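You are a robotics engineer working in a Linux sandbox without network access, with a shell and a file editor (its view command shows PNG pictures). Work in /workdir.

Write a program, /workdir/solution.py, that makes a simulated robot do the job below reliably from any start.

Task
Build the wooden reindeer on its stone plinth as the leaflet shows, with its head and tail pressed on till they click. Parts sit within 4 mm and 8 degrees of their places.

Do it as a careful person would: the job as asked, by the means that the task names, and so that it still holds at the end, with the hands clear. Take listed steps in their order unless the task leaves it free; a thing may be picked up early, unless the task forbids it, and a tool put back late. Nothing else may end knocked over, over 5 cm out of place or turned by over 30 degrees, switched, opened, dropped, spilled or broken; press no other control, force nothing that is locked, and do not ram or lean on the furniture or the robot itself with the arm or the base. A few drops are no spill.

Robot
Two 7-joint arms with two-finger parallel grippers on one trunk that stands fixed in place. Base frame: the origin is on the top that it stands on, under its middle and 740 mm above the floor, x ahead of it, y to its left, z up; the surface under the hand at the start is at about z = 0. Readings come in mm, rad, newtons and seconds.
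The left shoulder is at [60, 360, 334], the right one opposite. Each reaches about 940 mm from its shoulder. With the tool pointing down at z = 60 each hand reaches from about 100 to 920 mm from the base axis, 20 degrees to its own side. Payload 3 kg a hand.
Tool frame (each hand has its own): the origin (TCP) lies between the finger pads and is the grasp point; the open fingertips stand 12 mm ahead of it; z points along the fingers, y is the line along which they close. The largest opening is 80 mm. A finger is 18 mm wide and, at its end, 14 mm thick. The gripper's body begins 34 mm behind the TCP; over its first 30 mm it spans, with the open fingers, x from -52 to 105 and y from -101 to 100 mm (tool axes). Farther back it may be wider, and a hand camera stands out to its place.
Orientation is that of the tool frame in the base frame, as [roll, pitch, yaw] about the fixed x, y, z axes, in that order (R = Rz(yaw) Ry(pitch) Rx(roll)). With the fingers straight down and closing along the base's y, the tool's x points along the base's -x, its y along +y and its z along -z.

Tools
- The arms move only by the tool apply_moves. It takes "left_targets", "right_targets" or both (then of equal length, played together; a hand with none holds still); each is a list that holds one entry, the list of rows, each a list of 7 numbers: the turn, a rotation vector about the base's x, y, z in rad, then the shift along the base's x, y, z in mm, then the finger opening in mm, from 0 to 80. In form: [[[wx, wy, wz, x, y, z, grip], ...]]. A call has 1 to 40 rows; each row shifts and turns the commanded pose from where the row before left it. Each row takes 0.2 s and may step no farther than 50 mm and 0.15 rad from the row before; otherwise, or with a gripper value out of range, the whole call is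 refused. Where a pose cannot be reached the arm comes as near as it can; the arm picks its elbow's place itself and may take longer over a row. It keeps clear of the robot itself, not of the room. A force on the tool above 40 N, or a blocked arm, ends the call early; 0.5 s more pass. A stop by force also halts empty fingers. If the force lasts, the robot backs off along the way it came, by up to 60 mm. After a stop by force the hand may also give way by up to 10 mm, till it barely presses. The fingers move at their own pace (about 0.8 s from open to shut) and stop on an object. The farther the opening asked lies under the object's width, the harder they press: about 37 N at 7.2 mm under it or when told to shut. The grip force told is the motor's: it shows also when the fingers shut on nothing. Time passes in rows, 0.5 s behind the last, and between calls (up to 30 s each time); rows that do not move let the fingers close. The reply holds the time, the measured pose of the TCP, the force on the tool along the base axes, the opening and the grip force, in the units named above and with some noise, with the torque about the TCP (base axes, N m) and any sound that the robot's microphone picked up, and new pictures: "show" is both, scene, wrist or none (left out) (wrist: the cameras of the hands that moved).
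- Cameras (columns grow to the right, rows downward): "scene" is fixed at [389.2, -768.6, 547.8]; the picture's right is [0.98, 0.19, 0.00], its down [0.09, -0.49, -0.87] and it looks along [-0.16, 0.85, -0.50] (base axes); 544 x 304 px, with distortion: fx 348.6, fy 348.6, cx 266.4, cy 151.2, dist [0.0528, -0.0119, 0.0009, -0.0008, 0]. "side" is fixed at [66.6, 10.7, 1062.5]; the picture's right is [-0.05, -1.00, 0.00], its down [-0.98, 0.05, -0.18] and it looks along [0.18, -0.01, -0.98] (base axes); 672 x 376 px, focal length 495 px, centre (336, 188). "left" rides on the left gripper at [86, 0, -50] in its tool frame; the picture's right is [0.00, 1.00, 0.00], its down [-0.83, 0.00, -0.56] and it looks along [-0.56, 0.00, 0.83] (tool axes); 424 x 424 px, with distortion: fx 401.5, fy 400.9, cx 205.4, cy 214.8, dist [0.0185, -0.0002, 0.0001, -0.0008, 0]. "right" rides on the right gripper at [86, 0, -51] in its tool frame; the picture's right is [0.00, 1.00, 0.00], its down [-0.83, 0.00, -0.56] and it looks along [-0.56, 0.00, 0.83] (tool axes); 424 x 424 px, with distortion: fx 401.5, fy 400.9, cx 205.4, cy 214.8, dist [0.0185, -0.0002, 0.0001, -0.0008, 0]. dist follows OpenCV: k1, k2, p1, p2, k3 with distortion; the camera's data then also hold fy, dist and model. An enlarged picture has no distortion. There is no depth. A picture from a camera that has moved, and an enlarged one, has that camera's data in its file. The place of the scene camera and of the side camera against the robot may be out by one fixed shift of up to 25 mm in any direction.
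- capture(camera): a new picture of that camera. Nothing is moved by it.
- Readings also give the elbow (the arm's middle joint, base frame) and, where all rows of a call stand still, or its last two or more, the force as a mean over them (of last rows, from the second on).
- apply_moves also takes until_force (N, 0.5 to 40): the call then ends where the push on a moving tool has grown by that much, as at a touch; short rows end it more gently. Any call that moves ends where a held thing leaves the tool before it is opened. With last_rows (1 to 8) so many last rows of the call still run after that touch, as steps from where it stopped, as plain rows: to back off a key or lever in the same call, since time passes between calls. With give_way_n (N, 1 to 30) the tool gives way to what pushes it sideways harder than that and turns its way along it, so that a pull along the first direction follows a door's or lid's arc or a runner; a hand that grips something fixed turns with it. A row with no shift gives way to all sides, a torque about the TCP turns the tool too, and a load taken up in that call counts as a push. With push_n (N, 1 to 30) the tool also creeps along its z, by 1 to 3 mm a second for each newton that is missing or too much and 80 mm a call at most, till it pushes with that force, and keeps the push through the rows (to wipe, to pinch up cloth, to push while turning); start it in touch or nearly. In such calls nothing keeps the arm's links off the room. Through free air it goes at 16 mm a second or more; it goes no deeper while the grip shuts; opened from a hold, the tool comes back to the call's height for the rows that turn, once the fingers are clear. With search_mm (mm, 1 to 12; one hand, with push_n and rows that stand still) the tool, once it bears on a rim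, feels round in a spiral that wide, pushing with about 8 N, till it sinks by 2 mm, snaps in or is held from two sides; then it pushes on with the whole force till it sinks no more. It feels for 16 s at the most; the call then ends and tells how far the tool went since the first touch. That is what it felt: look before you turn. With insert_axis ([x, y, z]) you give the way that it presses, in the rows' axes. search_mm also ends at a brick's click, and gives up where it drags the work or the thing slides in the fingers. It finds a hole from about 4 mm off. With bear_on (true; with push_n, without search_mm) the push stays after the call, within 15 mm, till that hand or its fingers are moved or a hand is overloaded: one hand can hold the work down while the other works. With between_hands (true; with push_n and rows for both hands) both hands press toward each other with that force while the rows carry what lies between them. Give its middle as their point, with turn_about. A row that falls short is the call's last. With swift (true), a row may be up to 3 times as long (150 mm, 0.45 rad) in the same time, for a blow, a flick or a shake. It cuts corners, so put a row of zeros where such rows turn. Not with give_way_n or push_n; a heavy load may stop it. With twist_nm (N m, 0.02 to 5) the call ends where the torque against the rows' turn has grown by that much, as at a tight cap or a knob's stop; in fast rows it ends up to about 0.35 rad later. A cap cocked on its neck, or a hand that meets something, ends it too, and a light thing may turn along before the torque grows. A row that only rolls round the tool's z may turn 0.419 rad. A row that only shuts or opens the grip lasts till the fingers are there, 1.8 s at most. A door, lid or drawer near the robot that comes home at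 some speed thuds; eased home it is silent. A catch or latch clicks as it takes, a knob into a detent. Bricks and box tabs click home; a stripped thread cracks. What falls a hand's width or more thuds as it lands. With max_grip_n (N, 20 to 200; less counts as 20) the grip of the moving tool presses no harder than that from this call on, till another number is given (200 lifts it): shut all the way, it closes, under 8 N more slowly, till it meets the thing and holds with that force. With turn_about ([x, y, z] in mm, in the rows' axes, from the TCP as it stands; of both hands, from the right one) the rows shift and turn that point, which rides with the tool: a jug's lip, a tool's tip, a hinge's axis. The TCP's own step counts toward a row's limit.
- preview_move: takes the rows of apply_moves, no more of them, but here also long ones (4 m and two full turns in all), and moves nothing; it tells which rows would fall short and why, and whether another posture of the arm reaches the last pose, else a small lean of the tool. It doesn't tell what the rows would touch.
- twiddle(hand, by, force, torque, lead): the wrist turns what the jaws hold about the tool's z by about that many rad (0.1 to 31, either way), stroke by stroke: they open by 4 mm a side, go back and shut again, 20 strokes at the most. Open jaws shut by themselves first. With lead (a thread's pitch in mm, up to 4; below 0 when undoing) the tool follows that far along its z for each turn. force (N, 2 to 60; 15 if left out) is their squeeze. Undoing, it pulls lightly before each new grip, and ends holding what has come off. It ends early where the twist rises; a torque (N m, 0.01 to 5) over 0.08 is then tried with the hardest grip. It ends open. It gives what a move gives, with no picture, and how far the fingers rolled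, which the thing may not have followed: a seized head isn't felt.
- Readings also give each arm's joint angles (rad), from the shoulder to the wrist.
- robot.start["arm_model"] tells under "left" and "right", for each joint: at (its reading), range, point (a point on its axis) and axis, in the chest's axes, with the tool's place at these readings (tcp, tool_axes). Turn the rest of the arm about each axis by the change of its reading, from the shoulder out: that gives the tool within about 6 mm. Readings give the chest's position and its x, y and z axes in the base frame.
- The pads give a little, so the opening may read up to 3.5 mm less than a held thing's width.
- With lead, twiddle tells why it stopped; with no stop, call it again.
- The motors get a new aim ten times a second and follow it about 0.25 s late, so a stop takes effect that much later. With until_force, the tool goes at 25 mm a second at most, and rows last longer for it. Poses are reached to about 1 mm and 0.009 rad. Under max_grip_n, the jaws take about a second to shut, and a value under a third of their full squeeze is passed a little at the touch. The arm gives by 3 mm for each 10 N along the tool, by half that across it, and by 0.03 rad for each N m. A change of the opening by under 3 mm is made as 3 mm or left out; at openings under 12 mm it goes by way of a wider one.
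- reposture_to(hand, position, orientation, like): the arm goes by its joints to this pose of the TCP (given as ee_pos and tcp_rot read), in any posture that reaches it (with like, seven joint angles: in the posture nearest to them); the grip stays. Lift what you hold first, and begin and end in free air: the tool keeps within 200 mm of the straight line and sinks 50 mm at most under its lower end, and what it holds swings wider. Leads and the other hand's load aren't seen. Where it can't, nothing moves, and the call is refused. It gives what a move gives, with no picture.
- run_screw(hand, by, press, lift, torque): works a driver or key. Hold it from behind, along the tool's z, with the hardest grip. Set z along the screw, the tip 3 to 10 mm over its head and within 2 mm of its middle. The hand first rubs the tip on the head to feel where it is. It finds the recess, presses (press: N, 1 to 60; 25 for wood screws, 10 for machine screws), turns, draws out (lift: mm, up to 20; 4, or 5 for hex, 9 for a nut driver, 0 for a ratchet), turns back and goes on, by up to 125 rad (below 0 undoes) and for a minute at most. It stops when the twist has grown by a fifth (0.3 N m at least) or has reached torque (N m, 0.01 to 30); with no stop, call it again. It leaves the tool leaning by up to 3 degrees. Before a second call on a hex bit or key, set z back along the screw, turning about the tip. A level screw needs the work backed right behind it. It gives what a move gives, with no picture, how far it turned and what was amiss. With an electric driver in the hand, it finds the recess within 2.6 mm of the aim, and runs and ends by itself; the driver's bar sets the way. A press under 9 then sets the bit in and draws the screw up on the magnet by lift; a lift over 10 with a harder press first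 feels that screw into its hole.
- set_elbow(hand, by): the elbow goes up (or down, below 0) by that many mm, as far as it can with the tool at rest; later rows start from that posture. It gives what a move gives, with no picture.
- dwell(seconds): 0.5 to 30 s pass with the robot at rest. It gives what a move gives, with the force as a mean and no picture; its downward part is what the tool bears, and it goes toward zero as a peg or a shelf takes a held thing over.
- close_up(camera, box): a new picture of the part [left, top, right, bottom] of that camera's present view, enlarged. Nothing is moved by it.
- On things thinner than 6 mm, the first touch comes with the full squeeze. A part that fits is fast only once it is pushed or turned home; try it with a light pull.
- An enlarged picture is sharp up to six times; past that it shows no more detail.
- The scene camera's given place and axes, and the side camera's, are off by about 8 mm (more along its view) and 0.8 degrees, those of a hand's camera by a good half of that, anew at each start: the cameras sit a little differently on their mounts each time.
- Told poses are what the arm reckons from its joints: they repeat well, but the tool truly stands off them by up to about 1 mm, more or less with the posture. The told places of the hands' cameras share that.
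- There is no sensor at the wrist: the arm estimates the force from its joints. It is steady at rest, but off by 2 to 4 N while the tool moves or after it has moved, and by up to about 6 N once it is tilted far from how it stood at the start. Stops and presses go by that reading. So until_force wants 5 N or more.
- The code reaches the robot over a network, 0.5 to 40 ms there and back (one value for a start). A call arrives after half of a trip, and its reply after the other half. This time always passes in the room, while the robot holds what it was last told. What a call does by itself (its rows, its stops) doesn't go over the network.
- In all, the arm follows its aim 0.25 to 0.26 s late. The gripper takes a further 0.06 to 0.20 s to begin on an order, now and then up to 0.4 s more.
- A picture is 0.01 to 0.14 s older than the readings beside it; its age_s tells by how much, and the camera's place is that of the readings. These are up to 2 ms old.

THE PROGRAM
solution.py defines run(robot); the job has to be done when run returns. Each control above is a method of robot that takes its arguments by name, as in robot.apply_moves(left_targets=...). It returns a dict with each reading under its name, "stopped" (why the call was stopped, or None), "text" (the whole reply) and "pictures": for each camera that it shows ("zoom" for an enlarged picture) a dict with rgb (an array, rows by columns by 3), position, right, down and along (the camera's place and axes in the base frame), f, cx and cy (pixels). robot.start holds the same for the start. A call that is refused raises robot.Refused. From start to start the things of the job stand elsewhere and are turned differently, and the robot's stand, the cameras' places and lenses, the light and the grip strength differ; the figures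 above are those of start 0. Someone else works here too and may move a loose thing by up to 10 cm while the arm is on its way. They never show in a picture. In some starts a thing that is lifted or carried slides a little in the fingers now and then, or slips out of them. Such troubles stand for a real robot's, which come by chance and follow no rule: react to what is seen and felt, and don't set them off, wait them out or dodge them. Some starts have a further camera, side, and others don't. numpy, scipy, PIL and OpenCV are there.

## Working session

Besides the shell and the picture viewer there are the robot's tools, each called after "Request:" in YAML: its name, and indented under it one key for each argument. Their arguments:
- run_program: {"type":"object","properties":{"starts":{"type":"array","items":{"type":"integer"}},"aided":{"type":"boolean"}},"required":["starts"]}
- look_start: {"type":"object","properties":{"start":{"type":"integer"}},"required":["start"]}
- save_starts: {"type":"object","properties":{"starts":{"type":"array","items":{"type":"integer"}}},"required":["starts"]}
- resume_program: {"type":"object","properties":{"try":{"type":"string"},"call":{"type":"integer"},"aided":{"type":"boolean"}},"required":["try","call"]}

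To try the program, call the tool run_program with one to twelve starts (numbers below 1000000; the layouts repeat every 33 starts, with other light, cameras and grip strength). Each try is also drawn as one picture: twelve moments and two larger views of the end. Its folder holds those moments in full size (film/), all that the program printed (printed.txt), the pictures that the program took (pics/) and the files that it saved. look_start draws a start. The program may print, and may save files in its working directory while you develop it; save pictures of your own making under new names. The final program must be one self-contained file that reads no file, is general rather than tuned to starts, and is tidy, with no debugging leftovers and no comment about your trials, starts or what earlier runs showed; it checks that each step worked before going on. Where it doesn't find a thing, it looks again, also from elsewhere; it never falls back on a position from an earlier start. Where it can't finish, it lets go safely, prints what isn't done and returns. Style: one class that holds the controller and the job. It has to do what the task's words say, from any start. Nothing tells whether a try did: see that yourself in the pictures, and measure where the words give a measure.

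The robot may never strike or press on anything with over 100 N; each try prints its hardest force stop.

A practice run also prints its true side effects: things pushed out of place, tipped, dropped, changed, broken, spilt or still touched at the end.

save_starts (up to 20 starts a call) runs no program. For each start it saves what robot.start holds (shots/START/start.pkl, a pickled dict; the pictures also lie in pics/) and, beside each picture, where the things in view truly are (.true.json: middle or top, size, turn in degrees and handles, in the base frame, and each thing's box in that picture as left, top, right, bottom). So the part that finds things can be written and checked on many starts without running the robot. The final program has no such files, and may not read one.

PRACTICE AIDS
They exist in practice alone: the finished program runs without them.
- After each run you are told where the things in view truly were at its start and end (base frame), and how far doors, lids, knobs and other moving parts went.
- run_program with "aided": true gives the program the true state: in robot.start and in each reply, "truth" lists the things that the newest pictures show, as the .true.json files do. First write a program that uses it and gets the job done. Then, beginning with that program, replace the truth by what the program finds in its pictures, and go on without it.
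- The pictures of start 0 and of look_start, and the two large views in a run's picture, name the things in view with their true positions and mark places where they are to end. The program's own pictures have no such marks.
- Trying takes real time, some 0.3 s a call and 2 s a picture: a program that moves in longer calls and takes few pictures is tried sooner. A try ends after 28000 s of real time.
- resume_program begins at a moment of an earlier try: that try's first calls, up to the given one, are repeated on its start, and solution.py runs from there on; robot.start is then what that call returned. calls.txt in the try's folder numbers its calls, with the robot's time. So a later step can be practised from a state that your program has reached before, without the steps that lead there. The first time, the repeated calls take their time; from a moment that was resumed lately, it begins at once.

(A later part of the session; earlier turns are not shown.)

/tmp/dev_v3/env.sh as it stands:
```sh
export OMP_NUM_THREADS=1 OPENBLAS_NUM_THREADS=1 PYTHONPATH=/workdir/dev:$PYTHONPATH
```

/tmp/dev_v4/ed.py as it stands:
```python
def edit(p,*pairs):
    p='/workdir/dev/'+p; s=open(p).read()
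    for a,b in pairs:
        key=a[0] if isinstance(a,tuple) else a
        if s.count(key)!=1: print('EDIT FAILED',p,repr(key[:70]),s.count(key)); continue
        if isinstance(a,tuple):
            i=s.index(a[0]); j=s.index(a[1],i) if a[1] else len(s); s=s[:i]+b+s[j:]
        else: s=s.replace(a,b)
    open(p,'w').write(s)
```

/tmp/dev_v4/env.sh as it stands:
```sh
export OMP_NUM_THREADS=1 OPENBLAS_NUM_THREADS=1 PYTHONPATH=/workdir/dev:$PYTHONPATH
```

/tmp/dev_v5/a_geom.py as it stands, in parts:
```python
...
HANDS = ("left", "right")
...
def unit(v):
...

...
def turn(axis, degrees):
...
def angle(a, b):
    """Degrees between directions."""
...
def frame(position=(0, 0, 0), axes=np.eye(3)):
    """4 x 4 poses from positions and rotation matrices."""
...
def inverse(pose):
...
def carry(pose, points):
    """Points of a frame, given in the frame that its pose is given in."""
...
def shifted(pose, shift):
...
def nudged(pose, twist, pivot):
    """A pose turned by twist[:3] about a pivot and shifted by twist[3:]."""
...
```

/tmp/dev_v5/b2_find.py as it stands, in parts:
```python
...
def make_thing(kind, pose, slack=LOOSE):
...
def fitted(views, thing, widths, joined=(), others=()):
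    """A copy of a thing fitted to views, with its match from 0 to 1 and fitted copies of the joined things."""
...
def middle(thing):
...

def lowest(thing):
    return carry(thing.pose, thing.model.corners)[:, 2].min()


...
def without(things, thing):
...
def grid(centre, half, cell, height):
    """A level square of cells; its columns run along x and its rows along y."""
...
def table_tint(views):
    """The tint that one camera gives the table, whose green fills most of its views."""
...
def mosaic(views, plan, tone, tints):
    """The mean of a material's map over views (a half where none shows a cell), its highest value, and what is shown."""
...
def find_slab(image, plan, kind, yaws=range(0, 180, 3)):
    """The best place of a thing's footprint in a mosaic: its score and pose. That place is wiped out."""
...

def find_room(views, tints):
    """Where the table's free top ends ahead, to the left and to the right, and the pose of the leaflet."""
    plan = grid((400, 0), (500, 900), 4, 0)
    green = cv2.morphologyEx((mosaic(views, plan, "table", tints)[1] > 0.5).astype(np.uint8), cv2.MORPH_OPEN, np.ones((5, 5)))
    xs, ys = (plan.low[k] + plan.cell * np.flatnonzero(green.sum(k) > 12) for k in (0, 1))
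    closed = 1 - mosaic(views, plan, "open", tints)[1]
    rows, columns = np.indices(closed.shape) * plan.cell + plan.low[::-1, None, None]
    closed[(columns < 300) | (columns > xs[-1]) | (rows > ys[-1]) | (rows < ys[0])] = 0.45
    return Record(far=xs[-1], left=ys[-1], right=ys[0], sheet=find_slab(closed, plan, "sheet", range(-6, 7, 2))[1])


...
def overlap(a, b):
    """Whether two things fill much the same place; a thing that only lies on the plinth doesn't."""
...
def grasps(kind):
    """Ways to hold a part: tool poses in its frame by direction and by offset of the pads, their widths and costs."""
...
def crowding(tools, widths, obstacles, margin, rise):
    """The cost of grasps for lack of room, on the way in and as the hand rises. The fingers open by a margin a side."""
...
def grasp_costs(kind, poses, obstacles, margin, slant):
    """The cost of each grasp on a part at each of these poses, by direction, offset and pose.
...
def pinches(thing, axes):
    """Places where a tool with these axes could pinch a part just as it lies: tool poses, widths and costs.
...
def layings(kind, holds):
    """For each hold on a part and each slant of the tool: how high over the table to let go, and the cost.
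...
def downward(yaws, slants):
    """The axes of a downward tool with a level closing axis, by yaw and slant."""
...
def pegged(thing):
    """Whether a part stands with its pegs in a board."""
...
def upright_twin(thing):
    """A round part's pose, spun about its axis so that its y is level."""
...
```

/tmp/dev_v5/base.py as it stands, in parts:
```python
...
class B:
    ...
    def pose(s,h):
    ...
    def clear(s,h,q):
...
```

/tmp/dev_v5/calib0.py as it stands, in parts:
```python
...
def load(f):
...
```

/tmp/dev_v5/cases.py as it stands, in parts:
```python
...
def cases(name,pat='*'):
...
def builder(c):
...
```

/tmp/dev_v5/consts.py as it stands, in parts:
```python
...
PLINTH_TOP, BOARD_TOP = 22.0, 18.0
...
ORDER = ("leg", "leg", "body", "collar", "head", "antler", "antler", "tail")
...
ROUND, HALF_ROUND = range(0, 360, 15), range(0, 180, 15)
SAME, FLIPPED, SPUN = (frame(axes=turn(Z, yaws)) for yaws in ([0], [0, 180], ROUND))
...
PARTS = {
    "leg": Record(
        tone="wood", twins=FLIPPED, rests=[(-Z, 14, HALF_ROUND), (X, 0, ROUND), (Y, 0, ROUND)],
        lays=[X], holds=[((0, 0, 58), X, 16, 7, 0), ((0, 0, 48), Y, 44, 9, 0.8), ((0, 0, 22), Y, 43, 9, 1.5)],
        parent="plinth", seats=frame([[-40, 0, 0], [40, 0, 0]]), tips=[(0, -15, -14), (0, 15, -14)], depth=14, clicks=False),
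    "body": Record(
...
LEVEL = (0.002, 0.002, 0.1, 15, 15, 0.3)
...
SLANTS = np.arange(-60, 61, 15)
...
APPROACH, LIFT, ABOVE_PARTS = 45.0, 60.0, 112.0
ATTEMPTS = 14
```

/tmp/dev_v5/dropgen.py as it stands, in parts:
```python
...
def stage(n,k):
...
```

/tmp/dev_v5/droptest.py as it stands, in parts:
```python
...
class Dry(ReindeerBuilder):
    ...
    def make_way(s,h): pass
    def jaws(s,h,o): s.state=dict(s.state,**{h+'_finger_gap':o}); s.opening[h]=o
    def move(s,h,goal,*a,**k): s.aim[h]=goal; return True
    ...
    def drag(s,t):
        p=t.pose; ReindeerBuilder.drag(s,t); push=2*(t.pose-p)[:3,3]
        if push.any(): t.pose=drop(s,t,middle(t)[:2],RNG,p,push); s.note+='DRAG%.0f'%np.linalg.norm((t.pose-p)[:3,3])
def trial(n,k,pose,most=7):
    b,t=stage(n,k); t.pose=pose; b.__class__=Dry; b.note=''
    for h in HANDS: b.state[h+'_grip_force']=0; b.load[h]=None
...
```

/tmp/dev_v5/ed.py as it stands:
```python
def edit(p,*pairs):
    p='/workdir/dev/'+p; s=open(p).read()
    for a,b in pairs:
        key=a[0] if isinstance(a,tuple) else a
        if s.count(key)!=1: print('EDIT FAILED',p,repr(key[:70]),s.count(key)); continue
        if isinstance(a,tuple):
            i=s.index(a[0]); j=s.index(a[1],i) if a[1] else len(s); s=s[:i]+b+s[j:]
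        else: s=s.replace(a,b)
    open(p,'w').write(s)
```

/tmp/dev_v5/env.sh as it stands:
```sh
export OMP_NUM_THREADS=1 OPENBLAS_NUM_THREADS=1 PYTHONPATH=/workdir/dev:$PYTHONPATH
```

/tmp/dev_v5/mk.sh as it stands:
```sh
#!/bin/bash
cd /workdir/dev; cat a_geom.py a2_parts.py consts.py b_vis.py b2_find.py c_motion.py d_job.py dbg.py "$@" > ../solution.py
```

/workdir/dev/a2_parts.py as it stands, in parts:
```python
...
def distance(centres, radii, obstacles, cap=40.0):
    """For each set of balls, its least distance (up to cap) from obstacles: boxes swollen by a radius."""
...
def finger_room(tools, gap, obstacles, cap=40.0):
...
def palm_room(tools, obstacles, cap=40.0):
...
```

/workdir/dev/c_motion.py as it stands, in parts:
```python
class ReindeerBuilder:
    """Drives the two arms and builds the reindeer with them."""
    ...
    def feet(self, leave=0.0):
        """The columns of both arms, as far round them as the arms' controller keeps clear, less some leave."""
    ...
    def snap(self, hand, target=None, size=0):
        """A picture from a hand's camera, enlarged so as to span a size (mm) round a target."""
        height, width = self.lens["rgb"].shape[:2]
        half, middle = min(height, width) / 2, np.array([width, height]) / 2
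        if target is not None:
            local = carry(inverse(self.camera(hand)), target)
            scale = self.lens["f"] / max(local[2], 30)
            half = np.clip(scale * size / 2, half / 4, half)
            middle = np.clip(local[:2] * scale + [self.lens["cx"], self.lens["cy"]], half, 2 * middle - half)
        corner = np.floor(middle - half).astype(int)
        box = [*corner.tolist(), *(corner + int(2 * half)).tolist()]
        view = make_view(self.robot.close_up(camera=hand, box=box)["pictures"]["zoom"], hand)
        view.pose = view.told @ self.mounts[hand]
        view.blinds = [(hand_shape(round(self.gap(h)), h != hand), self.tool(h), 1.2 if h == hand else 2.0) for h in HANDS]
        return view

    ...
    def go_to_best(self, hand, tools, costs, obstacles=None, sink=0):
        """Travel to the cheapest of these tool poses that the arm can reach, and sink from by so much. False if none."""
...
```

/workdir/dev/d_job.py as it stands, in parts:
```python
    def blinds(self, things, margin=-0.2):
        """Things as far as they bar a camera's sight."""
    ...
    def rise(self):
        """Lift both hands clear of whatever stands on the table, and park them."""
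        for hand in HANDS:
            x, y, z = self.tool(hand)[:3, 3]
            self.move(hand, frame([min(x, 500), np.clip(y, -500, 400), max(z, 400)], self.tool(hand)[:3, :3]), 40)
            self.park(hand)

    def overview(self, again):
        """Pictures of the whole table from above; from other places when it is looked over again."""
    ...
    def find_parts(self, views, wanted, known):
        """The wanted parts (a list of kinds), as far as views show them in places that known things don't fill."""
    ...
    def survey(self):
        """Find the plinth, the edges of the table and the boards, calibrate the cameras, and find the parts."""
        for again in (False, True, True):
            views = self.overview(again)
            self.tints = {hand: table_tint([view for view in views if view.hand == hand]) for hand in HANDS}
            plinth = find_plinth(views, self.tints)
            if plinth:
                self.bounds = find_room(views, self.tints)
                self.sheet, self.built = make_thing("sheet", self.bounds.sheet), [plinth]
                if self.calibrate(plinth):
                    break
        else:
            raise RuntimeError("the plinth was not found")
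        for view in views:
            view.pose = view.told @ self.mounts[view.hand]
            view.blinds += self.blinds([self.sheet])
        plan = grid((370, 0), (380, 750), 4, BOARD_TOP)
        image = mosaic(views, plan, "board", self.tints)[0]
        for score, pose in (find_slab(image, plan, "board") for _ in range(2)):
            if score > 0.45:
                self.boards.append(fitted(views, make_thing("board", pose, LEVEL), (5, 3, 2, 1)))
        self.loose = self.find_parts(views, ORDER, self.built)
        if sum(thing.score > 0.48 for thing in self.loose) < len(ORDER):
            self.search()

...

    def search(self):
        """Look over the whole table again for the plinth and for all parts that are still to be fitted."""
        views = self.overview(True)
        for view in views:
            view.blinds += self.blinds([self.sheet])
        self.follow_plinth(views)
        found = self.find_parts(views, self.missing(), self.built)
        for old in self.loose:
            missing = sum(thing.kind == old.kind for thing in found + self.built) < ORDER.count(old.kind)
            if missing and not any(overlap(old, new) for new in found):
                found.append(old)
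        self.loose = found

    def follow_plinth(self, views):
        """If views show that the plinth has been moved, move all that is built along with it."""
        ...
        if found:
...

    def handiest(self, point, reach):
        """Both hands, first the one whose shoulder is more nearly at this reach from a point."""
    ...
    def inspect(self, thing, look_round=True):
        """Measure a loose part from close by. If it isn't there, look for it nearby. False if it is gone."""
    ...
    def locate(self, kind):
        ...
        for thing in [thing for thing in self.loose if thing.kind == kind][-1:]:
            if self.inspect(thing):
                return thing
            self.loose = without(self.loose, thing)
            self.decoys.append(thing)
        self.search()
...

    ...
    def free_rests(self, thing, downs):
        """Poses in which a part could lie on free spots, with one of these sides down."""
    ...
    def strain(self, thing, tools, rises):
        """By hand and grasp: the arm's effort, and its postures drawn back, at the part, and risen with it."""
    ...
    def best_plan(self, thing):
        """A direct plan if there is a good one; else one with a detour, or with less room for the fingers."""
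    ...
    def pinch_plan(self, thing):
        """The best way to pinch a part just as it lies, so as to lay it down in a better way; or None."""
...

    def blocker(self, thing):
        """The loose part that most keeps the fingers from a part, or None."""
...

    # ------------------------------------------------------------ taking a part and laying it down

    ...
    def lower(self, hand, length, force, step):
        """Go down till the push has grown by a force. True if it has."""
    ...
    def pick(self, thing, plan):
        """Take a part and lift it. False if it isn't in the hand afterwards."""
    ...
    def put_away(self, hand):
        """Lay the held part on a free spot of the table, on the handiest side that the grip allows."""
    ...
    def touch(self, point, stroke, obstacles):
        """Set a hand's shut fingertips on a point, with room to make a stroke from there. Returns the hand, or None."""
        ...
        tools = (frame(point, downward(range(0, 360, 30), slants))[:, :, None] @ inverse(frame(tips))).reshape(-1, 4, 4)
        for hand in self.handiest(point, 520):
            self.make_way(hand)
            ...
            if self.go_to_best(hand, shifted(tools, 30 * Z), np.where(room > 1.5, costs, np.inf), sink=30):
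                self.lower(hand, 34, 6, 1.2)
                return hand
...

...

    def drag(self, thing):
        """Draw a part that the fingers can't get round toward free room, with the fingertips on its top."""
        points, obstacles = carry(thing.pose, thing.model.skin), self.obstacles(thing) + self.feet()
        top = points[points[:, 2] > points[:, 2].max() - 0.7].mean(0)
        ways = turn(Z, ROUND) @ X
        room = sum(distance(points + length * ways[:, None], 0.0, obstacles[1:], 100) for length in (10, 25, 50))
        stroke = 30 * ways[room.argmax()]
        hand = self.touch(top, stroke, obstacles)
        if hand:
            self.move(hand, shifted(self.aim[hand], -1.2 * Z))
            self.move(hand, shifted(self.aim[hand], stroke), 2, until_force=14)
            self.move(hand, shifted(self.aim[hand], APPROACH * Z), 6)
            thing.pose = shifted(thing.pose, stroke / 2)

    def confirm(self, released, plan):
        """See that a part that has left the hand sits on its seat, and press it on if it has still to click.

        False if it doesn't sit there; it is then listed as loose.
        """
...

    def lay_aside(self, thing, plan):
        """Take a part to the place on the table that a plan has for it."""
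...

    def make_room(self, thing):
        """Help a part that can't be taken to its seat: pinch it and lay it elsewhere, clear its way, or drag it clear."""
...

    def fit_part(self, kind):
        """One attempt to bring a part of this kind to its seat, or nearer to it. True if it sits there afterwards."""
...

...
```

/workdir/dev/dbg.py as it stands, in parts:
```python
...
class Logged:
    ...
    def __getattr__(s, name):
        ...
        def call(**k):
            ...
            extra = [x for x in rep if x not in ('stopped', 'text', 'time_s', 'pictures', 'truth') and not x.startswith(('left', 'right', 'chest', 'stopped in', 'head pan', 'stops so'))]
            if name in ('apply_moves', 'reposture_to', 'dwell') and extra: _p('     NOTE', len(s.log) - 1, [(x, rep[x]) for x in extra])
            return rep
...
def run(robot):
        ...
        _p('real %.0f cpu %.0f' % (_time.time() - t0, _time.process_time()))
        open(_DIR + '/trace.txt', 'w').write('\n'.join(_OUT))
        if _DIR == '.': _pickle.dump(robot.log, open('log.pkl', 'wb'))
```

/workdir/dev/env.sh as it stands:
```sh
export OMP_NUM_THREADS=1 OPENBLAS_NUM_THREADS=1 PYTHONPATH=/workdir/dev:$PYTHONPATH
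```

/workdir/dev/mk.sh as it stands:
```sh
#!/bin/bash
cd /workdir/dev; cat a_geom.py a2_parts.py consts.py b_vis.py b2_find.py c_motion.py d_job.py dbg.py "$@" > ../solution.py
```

```bash
cd /workdir/dev; . ./env.sh; python3 - <<'E'
from ed import edit
edit('b2_find.py',('''def find_room(views, tints):''','''def find_boards(views, tints):
    """The two boards that the parts come on, as far as they are seen."""
    plan = grid((370, 0), (380, 750), 4, BOARD_TOP)
    image = mosaic(views, plan, "board", tints)[0]
    found = [find_slab(image, plan, "board") for _ in range(2)]
    return [fitted(views, make_thing("board", pose, LEVEL), (5, 3, 2, 1)) for score, pose in found if score > 0.45]


def find_room(views, tints):'''))
edit('d_job.py',
(('''        plan = grid((370, 0), (380, 750), 4, BOARD_TOP)''','''        self.loose = self.find_parts(views, ORDER'''),'''        self.boards = find_boards(views, self.tints)
'''),
(('''    def search(self):''','''    def follow_plinth'''),'''    def search(self, *sure):
        """Look over the whole table again for the plinth, the boards, and the parts to be fitted but those that are sure."""
        views, wanted = self.overview(True), list(self.missing())
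        for view in views:
            view.blinds += self.blinds([self.sheet])
        self.follow_plinth(views)
        boards = [board for board in find_boards(views, self.tints) if board.match > 0.45]
        self.boards = boards + [old for old in self.boards if all(span(old, new) > 200 for new in boards)]
        for thing in sure:
            wanted.remove(thing.kind)
        found = [*self.find_parts(views, wanted, [*self.built, *sure]), *sure]
        for old in self.loose:
            missing = sum(thing.kind == old.kind for thing in found + self.built) < ORDER.count(old.kind)
            if missing and not any(overlap(old, new) for new in found):
                found.append(old)
        self.loose = found

'''),
('''            if self.inspect(thing):
                return thing
''','''            expected = copy.copy(thing)
            if self.inspect(thing):
                if span(thing, expected) > 12:  # other things may have moved with it
                    self.search(thing)
                return thing
'''),
(('''    def blocker(self, thing):''','''    # ------------------------------------------------------------ taking'''),'''    def neighbours(self, thing):
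        """The loose parts near a part, the nearest first."""
        near = [other for other in without(self.loose, thing) if span(other, thing) < 220]
        return sorted(near, key=lambda other: span(other, thing) - other.model.radius)

    def blocker(self, thing):
        """The loose part that most keeps the fingers from a part, or None."""
        starts, own = upright_twin(thing) @ PARTS[thing.kind].twins, grasps(thing.kind)[2][..., None]
        return min([None, *self.neighbours(thing)], key=lambda other: bool(other) + (
            grasp_costs(thing.kind, starts, self.obstacles(thing, other) + self.feet(), 6, 60) + own).min())

'''),
(('''        for hand in self.handiest(point, 520):''','''                self.lower(hand, 34, 6, 1.2)'''),'''        room = np.minimum.reduce([np.minimum(finger_room(at, 0, obstacles), palm_room(at, obstacles))
                                  for at in (tools, shifted(tools, stroke / 2), shifted(tools, stroke))])
        lead = point - carry(tools, [0, 0, 12.3])
        costs = (angle(tools[:, :3, 2], -Z) / 12) ** 2 + 8 / np.maximum(room, 1) + np.linalg.norm(lead - 7 * unit(stroke), axis=1) / 4
        for hand in self.handiest(point, 520) if room.max() > 1.5 else ():
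            self.make_way(hand)
            self.jaws(hand, 0)
            if self.go_to_best(hand, shifted(tools, 30 * Z), np.where(room > 1.5, costs, np.inf), sink=30):
'''),
(('''    def drag(self, thing):''','''    def confirm(self'''),'''    def drag(self, thing):
        """Draw a part that the fingers can't get round toward free room, with the fingertips on its top. False if they can't."""
        points, obstacles = carry(thing.pose, thing.model.skin), self.obstacles(thing) + self.feet()
        depths = points[:, 2].max() - points[:, 2]
        tops = [points[depths < 0.7].mean(0), *self.random.permutation(points[depths < 3])[:8]]
        ways = turn(Z, ROUND) @ X
        room = sum(distance(points + length * ways[:, None], 0.0, obstacles[1:], 100) for length in (10, 25, 50))
        for stroke, top in itertools.product(30 * ways[np.argsort(-room)[:3]], tops):
            hand = self.touch(top, stroke, obstacles)
            if hand:
                self.move(hand, shifted(self.aim[hand], -1.2 * Z))
                self.move(hand, shifted(self.aim[hand], stroke), 2, until_force=14)
                self.move(hand, shifted(self.aim[hand], APPROACH * Z), 6)
                thing.pose = shifted(thing.pose, stroke / 2)
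                return True
        return False

'''),
(('''    def make_room(self, thing):''','''    def fit_part'''),'''    def clear_away(self, thing):
        """Take a part that is in the way to a free spot. False if there is no plan for that."""
        for downs in (PARTS[thing.kind].lays, [-thing.pose[2, :3]]) if self.inspect(thing) else ():
            plan = self.plan(thing, self.free_rests(thing, downs), False, False)
            if plan:
                self.lay_aside(thing, plan)
                return True
        return False

    def make_room(self, thing):
        """Help a part that can't be taken to its seat: pinch it and lay it elsewhere, clear its way, or drag it clear."""
        plan = None if pegged(thing) else self.pinch_plan(thing)
        if plan:
            return self.pick(thing, plan) and self.put_away(plan.hand)
        blocker = self.blocker(thing)
        return (blocker and self.clear_away(blocker) or not pegged(thing) and self.drag(thing)
                or any(self.clear_away(other) for other in without(self.neighbours(thing), blocker)))

'''))
edit('b2_find.py',('''def lowest(thing):''','''def span(a, b):
    """How far apart two things' middles are, seen from above."""
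    return np.linalg.norm((middle(a) - middle(b))[:2])


def lowest(thing):'''))
edit('consts.py',('ATTEMPTS = 14','ATTEMPTS = 24'))
edit('droptest.py',("p=t.pose; ReindeerBuilder.drag(s,t);","p=t.pose; r=ReindeerBuilder.drag(s,t);"),("np.linalg.norm((t.pose-p)[:3,3])\n","np.linalg.norm((t.pose-p)[:3,3])\n        return r\n"))
E
grep -n "span" *.py | grep -v "^dbg" | cut -c1-150; cd ..; ./dev/mk.sh; cat > /tmp/t15.py <<'E'
from droptest import *
from cases import cases,builder
c=[c for c in cases('best_plan','019_start216') if c.call==223][0]
for fix in (0,1):
    b=builder(c); b.offset=np.eye(4); b.loose=[copy.copy(t) for t in b.loose]; t=b.loose[c.index]; b.__class__=Dry; b.note=''; b.state=dict(b.state)
    if fix: b.boards=[b.boards[0],make_thing('board',frame([385,326,18.5],turn(Z,101)))]
    for step in range(9):
        plan=b.best_plan(t)
        if plan is None: b.make_room(t)
        elif plan.final: b.note+=' go'; break
        else: b.lay_aside(t,plan)
        b.note+=' %s;'%middle(t).round()
    print(b.note)
E
python3 /tmp/t15.py
```

```text
b2_find.py:56:def span(a, b):
b2_find.py:135:def usual(image, span):
b2_find.py:137:    return cv2.medianBlur(np.clip(image * 100, 0, 255).astype(np.uint8), int(span / 2) * 2 + 1) / 100
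c_motion.py:244:        """A picture from a hand's camera, enlarged so as to span a size (mm) round a target."""
d_job.py:105:        self.boards = boards + [old for old in self.boards if all(span(old, new) > 200 for new in boards)]
d_job.py:130:    def views_of(self, hand, points, elevation, reach, span, blinds=()):
d_job.py:135:                views.append(self.snap(hand, np.mean(points, 0), span))
d_job.py:162:                if span(thing, expected) > 12:  # other things may have moved with it
d_job.py:318:        near = [other for other in without(self.loose, thing) if span(other, thing) < 220]
d_job.py:319:        return sorted(near, key=lambda other: span(other, thing) - other.model.radius)
d_job.py:488:        """A picture that spans a part and its seat."""
 l40DRAG29 [437. 110.   7.]; l20DRAG29 [408. 110.   7.]; lay(le r8) [ 430. -480.    8.]; go
 l40DRAG29 [437. 110.   7.]; l20DRAG29 [408. 110.   7.]; lay(le r8) [ 430. -480.    8.]; go
```

```bash
cd /workdir; . dev/env.sh; sed -i 's/^def span(a, b)/def spacing(a, b)/' dev/b2_find.py; sed -i 's/span(old, new)/spacing(old, new)/; s/span(thing, expected)/spacing(thing, expected)/; s/span(other, thing)/spacing(other, thing)/' dev/d_job.py; ./dev/mk.sh; cat > /tmp/t16.py <<'E'
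from cases import *
for f in sorted(glob.glob('/workdir/runs/01[3-9]_*/trace.txt')):
    txt=open(f).read(); hits=re.findall(r'^(\d+) search: (.*)$',txt,re.M)
    if not hits: continue
    log=pickle.load(open(f.replace('trace.txt','log.pkl'),'rb'))
    b=ReindeerBuilder(Record(start=log[0][2]))
    m=re.search(r'mounts \[array\(\[(.*?)\]\), array\(\[(.*?)\]\)',txt)
    for h,g in zip(HANDS,m.groups()): b.mounts[h]=nudged(np.eye(4),np.array(eval(g))/[57.3,57.3,57.3,1,1,1],np.zeros(3))
    def views(idx):
        out=[]
        for i in idx:
            b.state=next(log[j][2] for j in range(i,0,-1) if log[j][0] in('apply_moves','reposture_to') and not isinstance(log[j][2],str))
            b.robot=Record(close_up=lambda **k:log[i][2]); out.append(b.snap(log[i][1]['camera']))
        return out
    ups=[i for i,l in enumerate(log) if l[0]=='close_up']
    v0=views(ups[:8]); tints={h:table_tint([v for v in v0 if v.hand==h]) for h in HANDS}; sheet=make_thing('sheet',find_room(v0,tints).sheet)
    for call,line in hits[:3]:
        vs=views([i for i in ups if i<=int(call)][-8:])
        for v in vs: v.blinds+=b.blinds([sheet])
        print(f.split('/')[3],call,[(t.pose[:3,3].round(1).tolist(),round(np.degrees(np.arctan2(t.pose[1,0],t.pose[0,0])),1),round(t.match,2)) for t in find_boards(vs,tints)],'\n       was',line[line.index('boards'):line.index("']")].replace('tilt',''))
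E
python3 /tmp/t16.py 2>&1 | sed 's/np.float64//g'
```

```text
Traceback (most recent call last):
  File "/tmp/t16.py", line 20, in <module>
    print(f.split('/')[3],call,[(t.pose[:3,3].round(1).tolist(),round(np.degrees(np.arctan2(t.pose[1,0],t.pose[0,0])),1),round(t.match,2)) for t in find_boards(vs,tints)],'\n       was',line[line.index('boards'):line.index("']")].replace('tilt',''))
                                                                                                                                                                                               ~~~~~~~~~~^^^^^^^^^^
ValueError: substring not found
```

```bash
cd /workdir; . dev/env.sh; sed -i "s/line\[line.index('boards'):line.index(\"'\]\")\]/line[line.find('boards'):][:100]/" /tmp/t16.py; python3 /tmp/t16.py 2>&1 | sed 's/np.float64//g'
```

```text
013_start68 427 [([346.5, 271.8, 18.3], (90.3), 0.93), ([287.1, -320.8, 18.2], (87.4), 0.94)] 
       was 2
013_start69 509 [([350.5, 229.4, 18.5], (90.3), 0.93), ([339.8, -352.0, 18.5], (92.7), 0.93)] 
       was 2
013_start69 541 [([339.1, -350.1, 18.5], (92.7), 0.94), ([350.6, 230.0, 18.4], (90.2), 0.94)] 
       was 2
013_start69 565 [([350.6, 229.0, 18.4], (90.2), 0.94), ([339.3, -351.4, 18.3], (92.7), 0.93)] 
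       was 2
013_start77 118 [([347.0, 360.6, 18.4], (86.0), 0.94), ([335.2, -241.4, 18.2], (89.9), 0.94)] 
       was 1
013_start77 378 [([347.4, 360.0, 18.3], (86.0), 0.94), ([335.5, -241.7, 18.1], (89.8), 0.92)] 
       was 5
013_start77 396 [([335.7, -241.8, 18.1], (89.8), 0.92), ([347.4, 359.7, 18.2], (86.0), 0.95)] 
       was 5
018_start179 416 [([352.9, 309.5, 18.3], (94.1), 0.94), ([355.6, -346.0, 18.4], (94.8), 0.94)] 
       was boards ['[ 355.8 -344.7   18.4] yaw 94.8  0.0', '[353.  310.3  18.4] yaw 94.2  0.1']
018_start189 106 [([322.9, 420.1, 18.4], (86.7), 0.94), ([332.6, -266.7, 18.3], (89.2), 0.93)] 
       was boards ['[ 332.4 -267.    18.5] yaw 89.1  0.1', '[323.9 420.3  18.4] yaw 86.6  0.1']
018_start190 573 [([345.9, 242.1, 18.2], (96.3), 0.94), ([330.2, -392.7, 18.5], (70.5), 0.93)] 
       was boards ['[345.  242.7  18.3] yaw 96.3  0.1', '[ 329.9 -392.    18.6] yaw 70.5  0.0']
019_start203 404 [([344.4, 378.1, 18.3], (89.9), 0.92), ([296.8, -219.8, 18.5], (99.3), 0.89)] 
       was boards ['[342.9 377.4  18.3] yaw 89.8  0.0', '[ 295.5 -218.    18.5] yaw 99.4  0.1']
019_start216 161 [([356.4, -259.8, 18.7], (98.9), 0.95), ([389.0, 324.8, 17.7], (10.5), 0.71)] 
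       was boards ['[ 357.3 -259.    18.6] yaw 98.8  0.0', '[355.5 332.8  18.5] yaw 91.1  0.1']
019_start228 365 [([323.7, 358.1, 18.4], (91.0), 0.92), ([342.0, -263.9, 18.2], (90.3), 0.93)] 
       was boards ['[324.4 357.4  18.4] yaw 91.2  0.1', '[ 342.1 -263.5   18.4] yaw 90.3  0.0']
```

```bash
cd /workdir/dev; . ./env.sh; python3 - <<'E'
from ed import edit
edit('b2_find.py',('''    return [fitted(views, make_thing("board", pose, LEVEL), (5, 3, 2, 1)) for score, pose in found if score > 0.45]
''','''    return [max((fitted(views, make_thing("board", pose @ frame(axes=turn(Z, yaw)), LEVEL), (5, 3, 2, 1)) for yaw in (0, 90)),
                key=lambda board: board.match) for score, pose in found if score > 0.45]
'''))
E
cd ..; ./dev/mk.sh; sed -i 's/01\[3-9\]_/019_/' /tmp/t16.py; python3 /tmp/t16.py 2>&1 | sed 's/np.float64//g'; for s in 201 229 228 200; do echo == $s; grep -E "FAILED|FALSE|STOP|REFUSED|False [a-z]+ [a-z]+ mid|THUMB|DRAG|PUT|real" runs/019_start$s/trace.txt | cut -c1-130 | awk '{k=$2$3$4; if(k!=p) print; p=k}' | head -14; done
```

```text
019_start203 404 [([344.4, 378.1, 18.3], (89.9), 0.92), ([296.8, -219.8, 18.5], (99.3), 0.89)] 
       was boards ['[342.9 377.4  18.3] yaw 89.8  0.0', '[ 295.5 -218.    18.5] yaw 99.4  0.1']
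019_start216 161 [([356.4, -259.8, 18.7], (98.9), 0.95), ([395.1, 326.2, 18.2], (100.5), 0.81)] 
       was boards ['[ 357.3 -259.    18.6] yaw 98.8  0.0', '[355.5 332.8  18.5] yaw 91.1  0.1']
019_start228 365 [([323.7, 358.1, 18.4], (91.0), 0.92), ([342.0, -263.9, 18.2], (90.3), 0.93)] 
       was boards ['[324.4 357.4  18.4] yaw 91.2  0.1', '[ 342.1 -263.5   18.4] yaw 90.3  0.0']
== 201
87 slide_home: FAILED 
421 put_away: PUT AWAY 
421 fit_part: tail FALSE (46s)
real 890 cpu 219
== 229
67 fit_part: leg FALSE (11s)
457 route: LOW left FAILED 
457 travel: FAILED left [ 0.  -0.6  0.   2.1  0.   1.4  0. ] (3s)
457 park: FAILED left (3s)
real 817 cpu 169
== 228
84 route: LOW right FAILED 
84 travel: FAILED right [ 0.  -0.6  0.   2.1  0.   1.4  0. ] 
84 park: FAILED right 
135 route: LOW right FAILED 
135 travel: FAILED right [ 0.  -0.6  0.   2.1  0.   1.4  0. ] 
135 park: FAILED right 
146 fit_part: body FALSE (6s)
274 fit_part: head FALSE (4s)
347 inspect: False left antler mid [495.8 373.4  28.6] [502.1 355.7   2.5] yaw -0.6 tilt 14.0 agree [0.00] (11s)
365 fit_part: antler FALSE (47s)
471 route: LOW left FAILED 
471 travel: FAILED left [ 0.69 -1.07  1.91  2.78  0.07  1.34  0.32] 
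471 route: LOW left FAILED 
471 travel: FAILED left [ 2.05 -0.52 -0.02  2.92 -0.66  1.53  1.26] 
== 200
66 fit_part: leg FALSE (12s)
114 route: LOW left FAILED 
114 travel: FAILED left [ 1.08 -0.33  0.03  2.92 -2.26  0.33 -2.21] (4s)
114 route: LOW left FAILED 
114 travel: FAILED left [-0.31 -0.29  1.46  2.8  -1.27  0.32  1.82] (3s)
114 route: LOW left FAILED 
114 travel: FAILED left [ 2.08  0.17 -0.81  2.58 -0.91  0.69  1.84] (4s)
114 route: LOW left FAILED 
114 travel: FAILED left [ 0.62  0.71  0.79  2.3  -1.53  1.74  0.22] (4s)
114 route: LOW left FAILED 
114 travel: FAILED left [-1.38 -0.52  2.66  2.2  -0.73  1.1   0.32] (4s)
114 route: LOW left FAILED 
114 travel: FAILED left [ 1.7   1.48 -1.27  1.03  0.75  1.95  1.84] (4s)
306 route: LOW right FAILED 
```

```bash
cd /workdir; grep -v "^ (" runs/019_start201/trace.txt | sed -n '13,28p' | cut -c1-200; echo ...; grep -v "^ (" runs/019_start201/trace.txt | awk '$1>=380 || /NOTE/' | grep -A22 "inspect: .* tail" | cut -c1-210 | head -30; echo; grep -v "^ (" runs/019_start229/trace.txt | tail -14 | cut -c1-200
```

```text
60 pick: True gap 42.7 force [ 0.  -0.8 -1.7] shift [ 1.72 -0.43  0.58] agree [0.82] 
69 measure: True agree [0.57] n 2 inhand [ -2.9 -46.4  -1.3 -11.8   0.1  15.9] off [ -4.7 -46.    1.1  52.   -5.7  48.2] base [-0.2 -0.   0.2 -0.2  0.4 -0.2] 
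74 measure: True agree [0.81] n 3 inhand [ -5.4 -46.5  -8.9 -10.7   1.1  16.8] off [ 0.7 -0.4  8.1  0.6  1.7 23. ] base [-0.1 -0.2  0.1 -0.4  0.8  0.5] (4s)
81 measure: True agree [0.78] n 2 inhand [ -2.9 -47.8  -3.5 -12.4   1.3  16.6] off [-0.1 -1.  -5.9 -1.2  0.4 15.8] base [-0.1 -0.2  0.2  1.   1.1  1. ] 
86 align: h 1.2 off [-0.1  0.3 -0.2 -0.   0.1 15.4] 
87 lower: True [19  7  1] F [ 0.3  0.3 -0.1] gap 39.5 off [-0.2  0.2 -0.2  0.1  0.  11.8] 
87 slide_home: FAILED 
91 measure: True agree [0.86] n 2 inhand [ -2.2 -47.6  -2.2 -13.3   0.4  17. ] off [-0.1 -0.2 -1.1  0.1  0.1 40.9] base [ 0.  -0.2  0.1 -0.3  0.5  0.6] 
97 measure: True agree [0.84] n 3 inhand [ -2.3 -47.7  -2.1 -13.4   0.7  17.2] off [ 0.1 -0.3 -0.2 -0.6 -0.1 23.4] base [-0.2 -0.1  0.1 -0.3  0.7  0.3] (3s)
101 measure: True agree [0.76] n 2 inhand [ -2.3 -47.8  -2.  -13.3   0.6  17.4] off [ 0.1 -0.2  0.2 -0.3  0.1 15.8] base [-0.2 -0.   0.1  0.   0.7  0.5] 
103 align: h 1.2 off [ 0.   0.3 -0.4 -0.  -0.2 15.6] 
104 lower: True [19  7  1] F [ 1.5  1.1 -0.8] gap 39.5 off [-0.1  0.3 -0.5  0.1 -0.2  0.1] 
108 seen_on_seat: seen agree [0.81] n 2 off [ 0.2 -0.2 -0.5  0.2 -0.7 -0.3] 
108 fit_part: DONE leg mid [424.5 -75.   57.3] rel [-40.   0.   0.] yaw -0.5 tilt 0.0 t=183
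116 inspect: True left leg mid [265.  145.1  53.7] [265.1 145.   18.7] yaw 90.3 tilt 0.2 agree [0.76] 
116 best_plan: right cost 0.6 w 16 hold [-0.  0. 61.] slant 0 0 goal [344.6 -71.3  22.2] yaw -2.6 tilt 0.2 q [ 0.89  0.44  0.28  2.23 -0.25  0.5  -1.78] [ 0.59  0.15  0.18  2.7  -0.09  0.29 -0.67] 
...
403 inspect: True right tail mid [ 441.  -193.     8.4] [ 434.2 -188.9    8.8] yaw 81.9 tilt 93.0 agree [0.80] 
403 best_plan: None (40s)
403 pinch_plan: right cost 1.7 w 7.0 hold [ -7.5   0.9 -10.9] axis [ 0.12  0.99 -0.02] slant 15 down [ 0.99 -0.12  0.05] 
415 pick: True gap 5.7 force [-0.4  0.3 -0.5] shift [-0.06  0.56  0.56] agree [0.78] 
418 lower: False [37.2  8.   5. ] F [ 0.1  0.7 -0.3] gap 5.7 off  
419 lower: True [25.   6.   1.2] F [-0.1 -0.3  0.7] gap 5.7 off  
421 lay_down: laid at [ 570. -284.    8.] 
421 put_away: PUT AWAY 
421 fit_part: tail FALSE (46s)
426 inspect: True right tail mid [ 569.1 -286.7    8.4] [ 562.1 -282.8    8.8] yaw 91.6 tilt 93.0 agree [0.86] 
426 best_plan: right cost 5.5 w 17 hold [ 5.5  0.  11.5] slant 3 90 goal [432.4 -75.4 132.3] yaw -62.4 tilt 0.2 q [ 0.06  0.55  0.07  2.26 -0.01  0.37 -2.51] [-0.03  0.58  0.21  2.22  1.22  1.58  0.37] (6s)
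438 pick: True gap 15.5 force [-0.8  0.5 -1.2] shift [ 0.6  -1.21  0.58] agree [0.79] 
448 measure: True agree [0.73] n 2 inhand [ 0.6 -0.2  0.1  1.4 -1.2  0.3] off [ 0.1  0.8 -0.  -1.2  1.2 38.1] base [-0.1  0.   0.1  1.2  0.2  0.1] 
456 measure: True agree [0.76] n 3 inhand [ 0.2 -0.4  0.1  1.7 -1.   0.7] off [ 0.4 -0.  -0.5 -0.1 -0.3 21.5] base [ 0.1  0.1  0.5  1.2  0.8 -0.1] 
463 measure: True agree [0.66] n 2 inhand [ 0.2  0.1  0.1  1.2 -0.7  0.5] off [-0.3  0.3  0.   0.1  0.  14.1] base [-0.  -0.1  0.5  1.   0.6  0. ] 
465 align: h 1.2 off [ 0.3 -0.2 -0.1  0.3 -0.  13. ] 
466 lower: True [17  7  1] F [ 0.  -2.1  0.8] gap 15.5 off [ 0.4 -0.2  0.   0.5  0.1  1.3] 
     NOTE 468 [('heard', 'snap')]
469 press: clicked True [ 0.3 -0.1  0.   0.5  0.3 -0.2] 
473 seen_on_seat: seen agree [0.72] n 2 off [ 0.3  0.7 -3.1 -0.1 -0.7  0.9] 
473 fit_part: DONE tail mid [432.4 -75.4 140.3] rel [-48.   0.  40.] yaw -3.1 tilt 0.0 t=771
real 890 cpu 219

425 pick: True gap 15.6 force [ 1.  -1.  -2.7] shift [-1.66 -0.06  0.24] agree [0.82] 
435 measure: True agree [0.68] n 2 inhand [ 0.   0.2 -0.   0.6  0.2  0.3] off [-0.1  0.  -0.3 -0.7  0.8 37.7] base [-0.1  0.   0.3  0.3 -0.9  0.5] 
441 measure: True agree [0.70] n 3 inhand [ 0.2  0.  -0.   0.7 -0.5  0.3] off [-0.   0.3  0.6 -0.8 -0.5 21. ] base [ 0.1 -0.1 -0.   1.2 -0.7  0.6] 
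448 measure: True agree [0.64] n 2 inhand [ 0.2  0.7 -0.   0.2 -0.6 -0.2] off [-0.8  0.2  0.1  0.7 -0.8 14.5] base [ 0.2 -0.   0.   1.1 -0.9  0.7] 
449 align: h 1.2 off [-0.1 -0.3 -0.   0.  -0.3 13. ] 
450 lower: True [17  7  1] F [-2.1  1.1  3.2] gap 15.6 off [-0.1 -0.3 -0.   0.  -0.6  1.4] 
     NOTE 452 [('heard', 'snap')]
453 press: clicked True [ 0.1 -0.2 -0.  -0.  -1.   0.4] 
457 seen_on_seat: seen agree [0.82] n 2 off [-0.1  0.1 -0.8 -0.1 -0.4  0.3] 
457 fit_part: DONE tail mid [278.6  53.9 140.1] rel [-48.   0.  40.] yaw -0.8 tilt 0.0 t=713
457 route: LOW left FAILED 
457 travel: FAILED left [ 0.  -0.6  0.   2.1  0.   1.4  0. ] (3s)
457 park: FAILED left (3s)
real 817 cpu 169
```

```bash
cd /workdir; sed -i 's/            for hand in HANDS:\n                with contextlib/X/' dev/d_job.py; . dev/env.sh; cd dev; python3 - <<'E'
from ed import edit
edit('d_job.py',('''            for hand in HANDS:
                with contextlib''','''            for hand in HANDS * 2:
                with contextlib'''))
E
cd ..; ./dev/mk.sh; grep -v "^ (" runs/019_start200/trace.txt | grep -v "route: LOW" | awk '$1>=66 && $1<=135' | cut -c1-230; (timeout 3000 python3 dev/droptest.py 1 > /tmp/dt1.txt 2>&1 &) ; (timeout 3000 python3 dev/droptest.py 2 > /tmp/dt2.txt 2>&1 &)
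```

```text
66 lay_down: laid at [ 550. -288.   12.] 
66 fit_part: leg FALSE (12s)
71 inspect: True right leg mid [ 550.1 -286.8    7.8] [ 550.4 -251.8    7.3] yaw -98.0 tilt 89.1 agree [0.81] 
71 best_plan: right cost 4.5 w 44 hold [-7.6  0.  51.4] slant 44 45 goal [395.1   2.6  22.2] yaw -126.8 tilt 0.1 q [-0.25  0.59  0.18  2.22  1.1   0.77  0.51] [ 0.69  0.73  0.19  1.7  -0.16  1.51 -3.12] 
75 pick: False gap 56.2 force [1.6 0.1 2.3] shift [0. 0. 0.] agree [0.04] 
75 fit_part: leg FALSE 
89 inspect: True right leg mid [ 486.8 -317.9    7.7] [ 488.4 -283.     7. ] yaw -86.0 tilt 88.8 agree [0.84] 
89 inspect: True right leg mid [ 486.8 -317.9    7.7] [ 488.4 -283.     7. ] yaw -86.0 tilt 88.8 agree [0.84] (12s)
89 best_plan: right cost 4.5 w 44 hold [-7.6  0.  51.4] slant 44 45 goal [395.1   2.6  22.2] yaw -126.8 tilt 0.1 q [-0.25  0.49  0.1   2.41  1.2   0.78  0.36] [ 0.65  0.73  0.22  1.7  -0.18  1.51 -3.1 ] 
101 pick: True gap 42.8 force [0.  0.2 0.7] shift [0.24 0.23 0.98] agree [0.86] 
111 measure: True agree [0.86] n 2 inhand [-0.4  0.1 -0.6  1.   0.2  0.6] off [-0.1 -0.3  0.5 -0.6  0.1 40. ] base [-0.2  0.2 -0.   1.2  0.6 -0.6] 
114 travel: FAILED left [ 1.08 -0.33  0.03  2.92 -2.26  0.33 -2.21] (4s)
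114 travel: FAILED left [-0.31 -0.29  1.46  2.8  -1.27  0.32  1.82] (3s)
114 travel: FAILED left [ 2.08  0.17 -0.81  2.58 -0.91  0.69  1.84] (4s)
114 travel: FAILED left [ 0.62  0.71  0.79  2.3  -1.53  1.74  0.22] (4s)
114 travel: FAILED left [-1.38 -0.52  2.66  2.2  -0.73  1.1   0.32] (4s)
114 travel: FAILED left [ 1.7   1.48 -1.27  1.03  0.75  1.95  1.84] (4s)
118 measure: True agree [0.90] n 3 inhand [-0.8 -0.2 -0.4  0.8  1.1  0.1] off [-0.1 -0.1 -0.4  0.7  0.  23.1] base [-0.1 -0.1  0.1  0.2  1.1 -0.2] (4s)
121 measure: True agree [0.87] n 2 inhand [-0.4 -0.1 -0.3  0.9  1.1  0.3] off [ 0.2  0.2  0.1 -0.5  0.6 16. ] base [-0.2 -0.1  0.1  0.2  1.1 -0.1] 
125 align: h 1.2 off [ 0.2 -0.3  0.   0.2  0.1 15.4] 
126 lower: True [19  7  1] F [-0.2  1.1  0.7] gap 42.8 off [ 0.1 -0.2  0.1  0.4  0.3  0.3] 
130 seen_on_seat: seen agree [0.89] n 2 off [ 0.2  0.  -0.1  0.4  0.3  0.2] 
130 fit_part: DONE leg mid [395.1   2.6  57.2] rel [40.  0. -0.] yaw -0.1 tilt 0.0 t=246
```

```bash
cd /workdir/dev; . ./env.sh; python3 - <<'E'
from ed import edit
edit('d_job.py',(('''        boards = [board for board in find_boards''','''        for thing in sure:'''),'''        for new in find_boards(views, self.tints):
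            if new.match > 0.45 and all(spacing(old, new) > 4 for old in self.boards):
                self.boards = [new] + [old for old in self.boards if spacing(old, new) > 200]
'''))
E
cd ..; sleep 570; wc -l /tmp/dt1.txt /tmp/dt2.txt; grep -h BAD /tmp/dt1.txt /tmp/dt2.txt
```

```text
  23 /tmp/dt1.txt
  23 /tmp/dt2.txt
  46 total
BAD 1 10 n7 leg at [173. 306. 7.] low -0 down [ 1. -0. -0.02] lay(bo r1) STUCK 56s
```

```bash
cd /workdir; . dev/env.sh; ./dev/mk.sh; cat > /tmp/t17.py <<'E'
from droptest import *
cs=pickle.load(open('/workdir/dev/drops1.pkl','rb')); print(len(cs))
n,k,pose=cs[10]; b,t=stage(n,k); t.pose=pose
print(pose, [(x.kind,middle(x).round()) for x in b.loose], [(x.pose[:3,3],np.degrees(np.arctan2(x.pose[1,0],x.pose[0,0]))) for x in b.boards], b.feet()[0][0][:3,3], b.bounds.left)
print(carry(pose,[[0,15,-14],[0,-15,-14],[0,0,84]]))
E
python3 /tmp/t17.py; ls /tmp/*.txt | tr '\n' ' '; grep -l "^BAD\|^OK" /tmp/*.txt | xargs grep -h " 1 10 n7"
```

```text
135
[[  0.02  -0.55   0.83 143.6 ]
 [  0.01   0.83   0.55 286.31]
 [ -1.     0.     0.02   6.76]
 [  0.     0.     0.     1.  ]] [('leg', array([173., 306.,   7.])), ('body', array([305., 348.,  60.])), ('collar', array([ 162., -265.,    6.])), ('antler', array([ 362., -262.,   44.])), ('antler', array([ 362., -322.,   44.])), ('head', array([ 263., -349.,   34.])), ('tail', array([ 420., -171.,    8.]))] [(array([ 348., -347.,   18.]), np.float64(-89.99999999999999)), (array([340., 282.,  18.]), np.float64(0.0))] [ 59.76 360.12 120.  ] 564
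[[123.66 291.13   6.48]
 [140.17 266.08   6.44]
 [213.72 332.54   8.52]]
/tmp/d1.txt /tmp/d1_old.txt /tmp/d2.txt /tmp/d2_old.txt /tmp/dt1.txt /tmp/dt2.txt /tmp/g1.txt /tmp/g2.txt /tmp/o1.txt /tmp/o2.txt /tmp/o3.txt /tmp/p1.txt /tmp/p2.txt /tmp/pa.txt /tmp/pb.txt /tmp/r1.txt /tmp/r189.txt /tmp/r190.txt /tmp/r2.txt /tmp/r203.txt /tmp/r216.txt /tmp/r3.txt OK 1 10 n7 leg at [173. 306. 7.] low -0 down [ 1. -0. -0.02] pinch(r8 w19 s45) r30 ->[ 1. 0. -0.] f0 go(r6) 16s
BAD 1 10 n7 leg at [173. 306.   7.] low -0 down [ 1.   -0.   -0.02]  STUCK 9s
BAD 1 10 n7 leg at [173. 306. 7.] low -0 down [ 1. -0. -0.02] lay(bo r1) STUCK 56s
```

```bash
cd /workdir; . dev/env.sh; ls -la /tmp/d1.txt /tmp/dev_v4/d_job.py /tmp/dev_v5/d_job.py; cat > /tmp/t17.py <<'E'
from droptest import *
cs=pickle.load(open('/workdir/dev/drops1.pkl','rb'))
n,k,pose=cs[10]; b,thing=stage(n,k); thing.pose=pose; b.loose=[t for t in b.loose if t.kind!='body'] if len(sys.argv)>1 else b.loose
found, obstacles = [], b.obstacles(thing) + b.feet(5)
for axes in downward(HALF_ROUND, SLANTS).reshape(-1, 3, 3):
    tools, widths, costs = pinches(thing, axes)
    fr=finger_room(tools, widths + 7, obstacles, 1)
    order = np.argsort(costs + 99 * (fr < 1))[:40]
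    for flip in FLIPPED if len(order) else ():
        tt = tools[order] @ flip
        cr=crowding(tt, widths[order], obstacles, 3.5, 0)
        tot=costs[order]+cr
        if np.isfinite(tot).any(): i=tot.argmin(); print(axes[:,1],axes[:,2],tot.min(),widths[order][i],tt[i,:3,3],layings(thing.kind, inverse(thing.pose) @ tt)[1].min(1)[i], b.strain(thing,tt[i:i+1],np.zeros(1))[0].T)
print(b.pinch_plan(thing))
points=carry(thing.pose,thing.model.skin); ways = turn(Z, ROUND) @ X; ob=b.obstacles(thing)+b.feet()
room = sum(distance(points + length * ways[:, None], 0.0, ob[1:], 100) for length in (10, 25, 50)); print(room)
E
python3 /tmp/t17.py; python3 /tmp/t17.py nobody
```

```text
-rw-r--r-- 1 agent agent 12256 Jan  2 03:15 /tmp/d1.txt
-rw-r--r-- 1 agent agent 36738 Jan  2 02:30 /tmp/dev_v4/d_job.py
-rw-r--r-- 1 agent agent 40340 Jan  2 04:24 /tmp/dev_v5/d_job.py
None
[-26.94 -26.94 -26.9  -26.9  -26.9  -36.47 -55.24 -72.22 -84.72 -91.61 -91.23 -82.42 -67.68 -50.2  -30.17  -9.14   9.68  -5.81 -21.65 -26.85 -26.9  -26.9  -26.9  -26.94]
None
[-26.94 -26.94 -26.9  -26.9  -26.9  -36.47 -55.24 -72.22 -84.72 -91.61 -91.23 -82.42 -67.68 -50.2  -30.17  -9.14   9.68  -5.81 -21.65 -26.85 -26.9  -26.9  -26.9  -26.94]
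```

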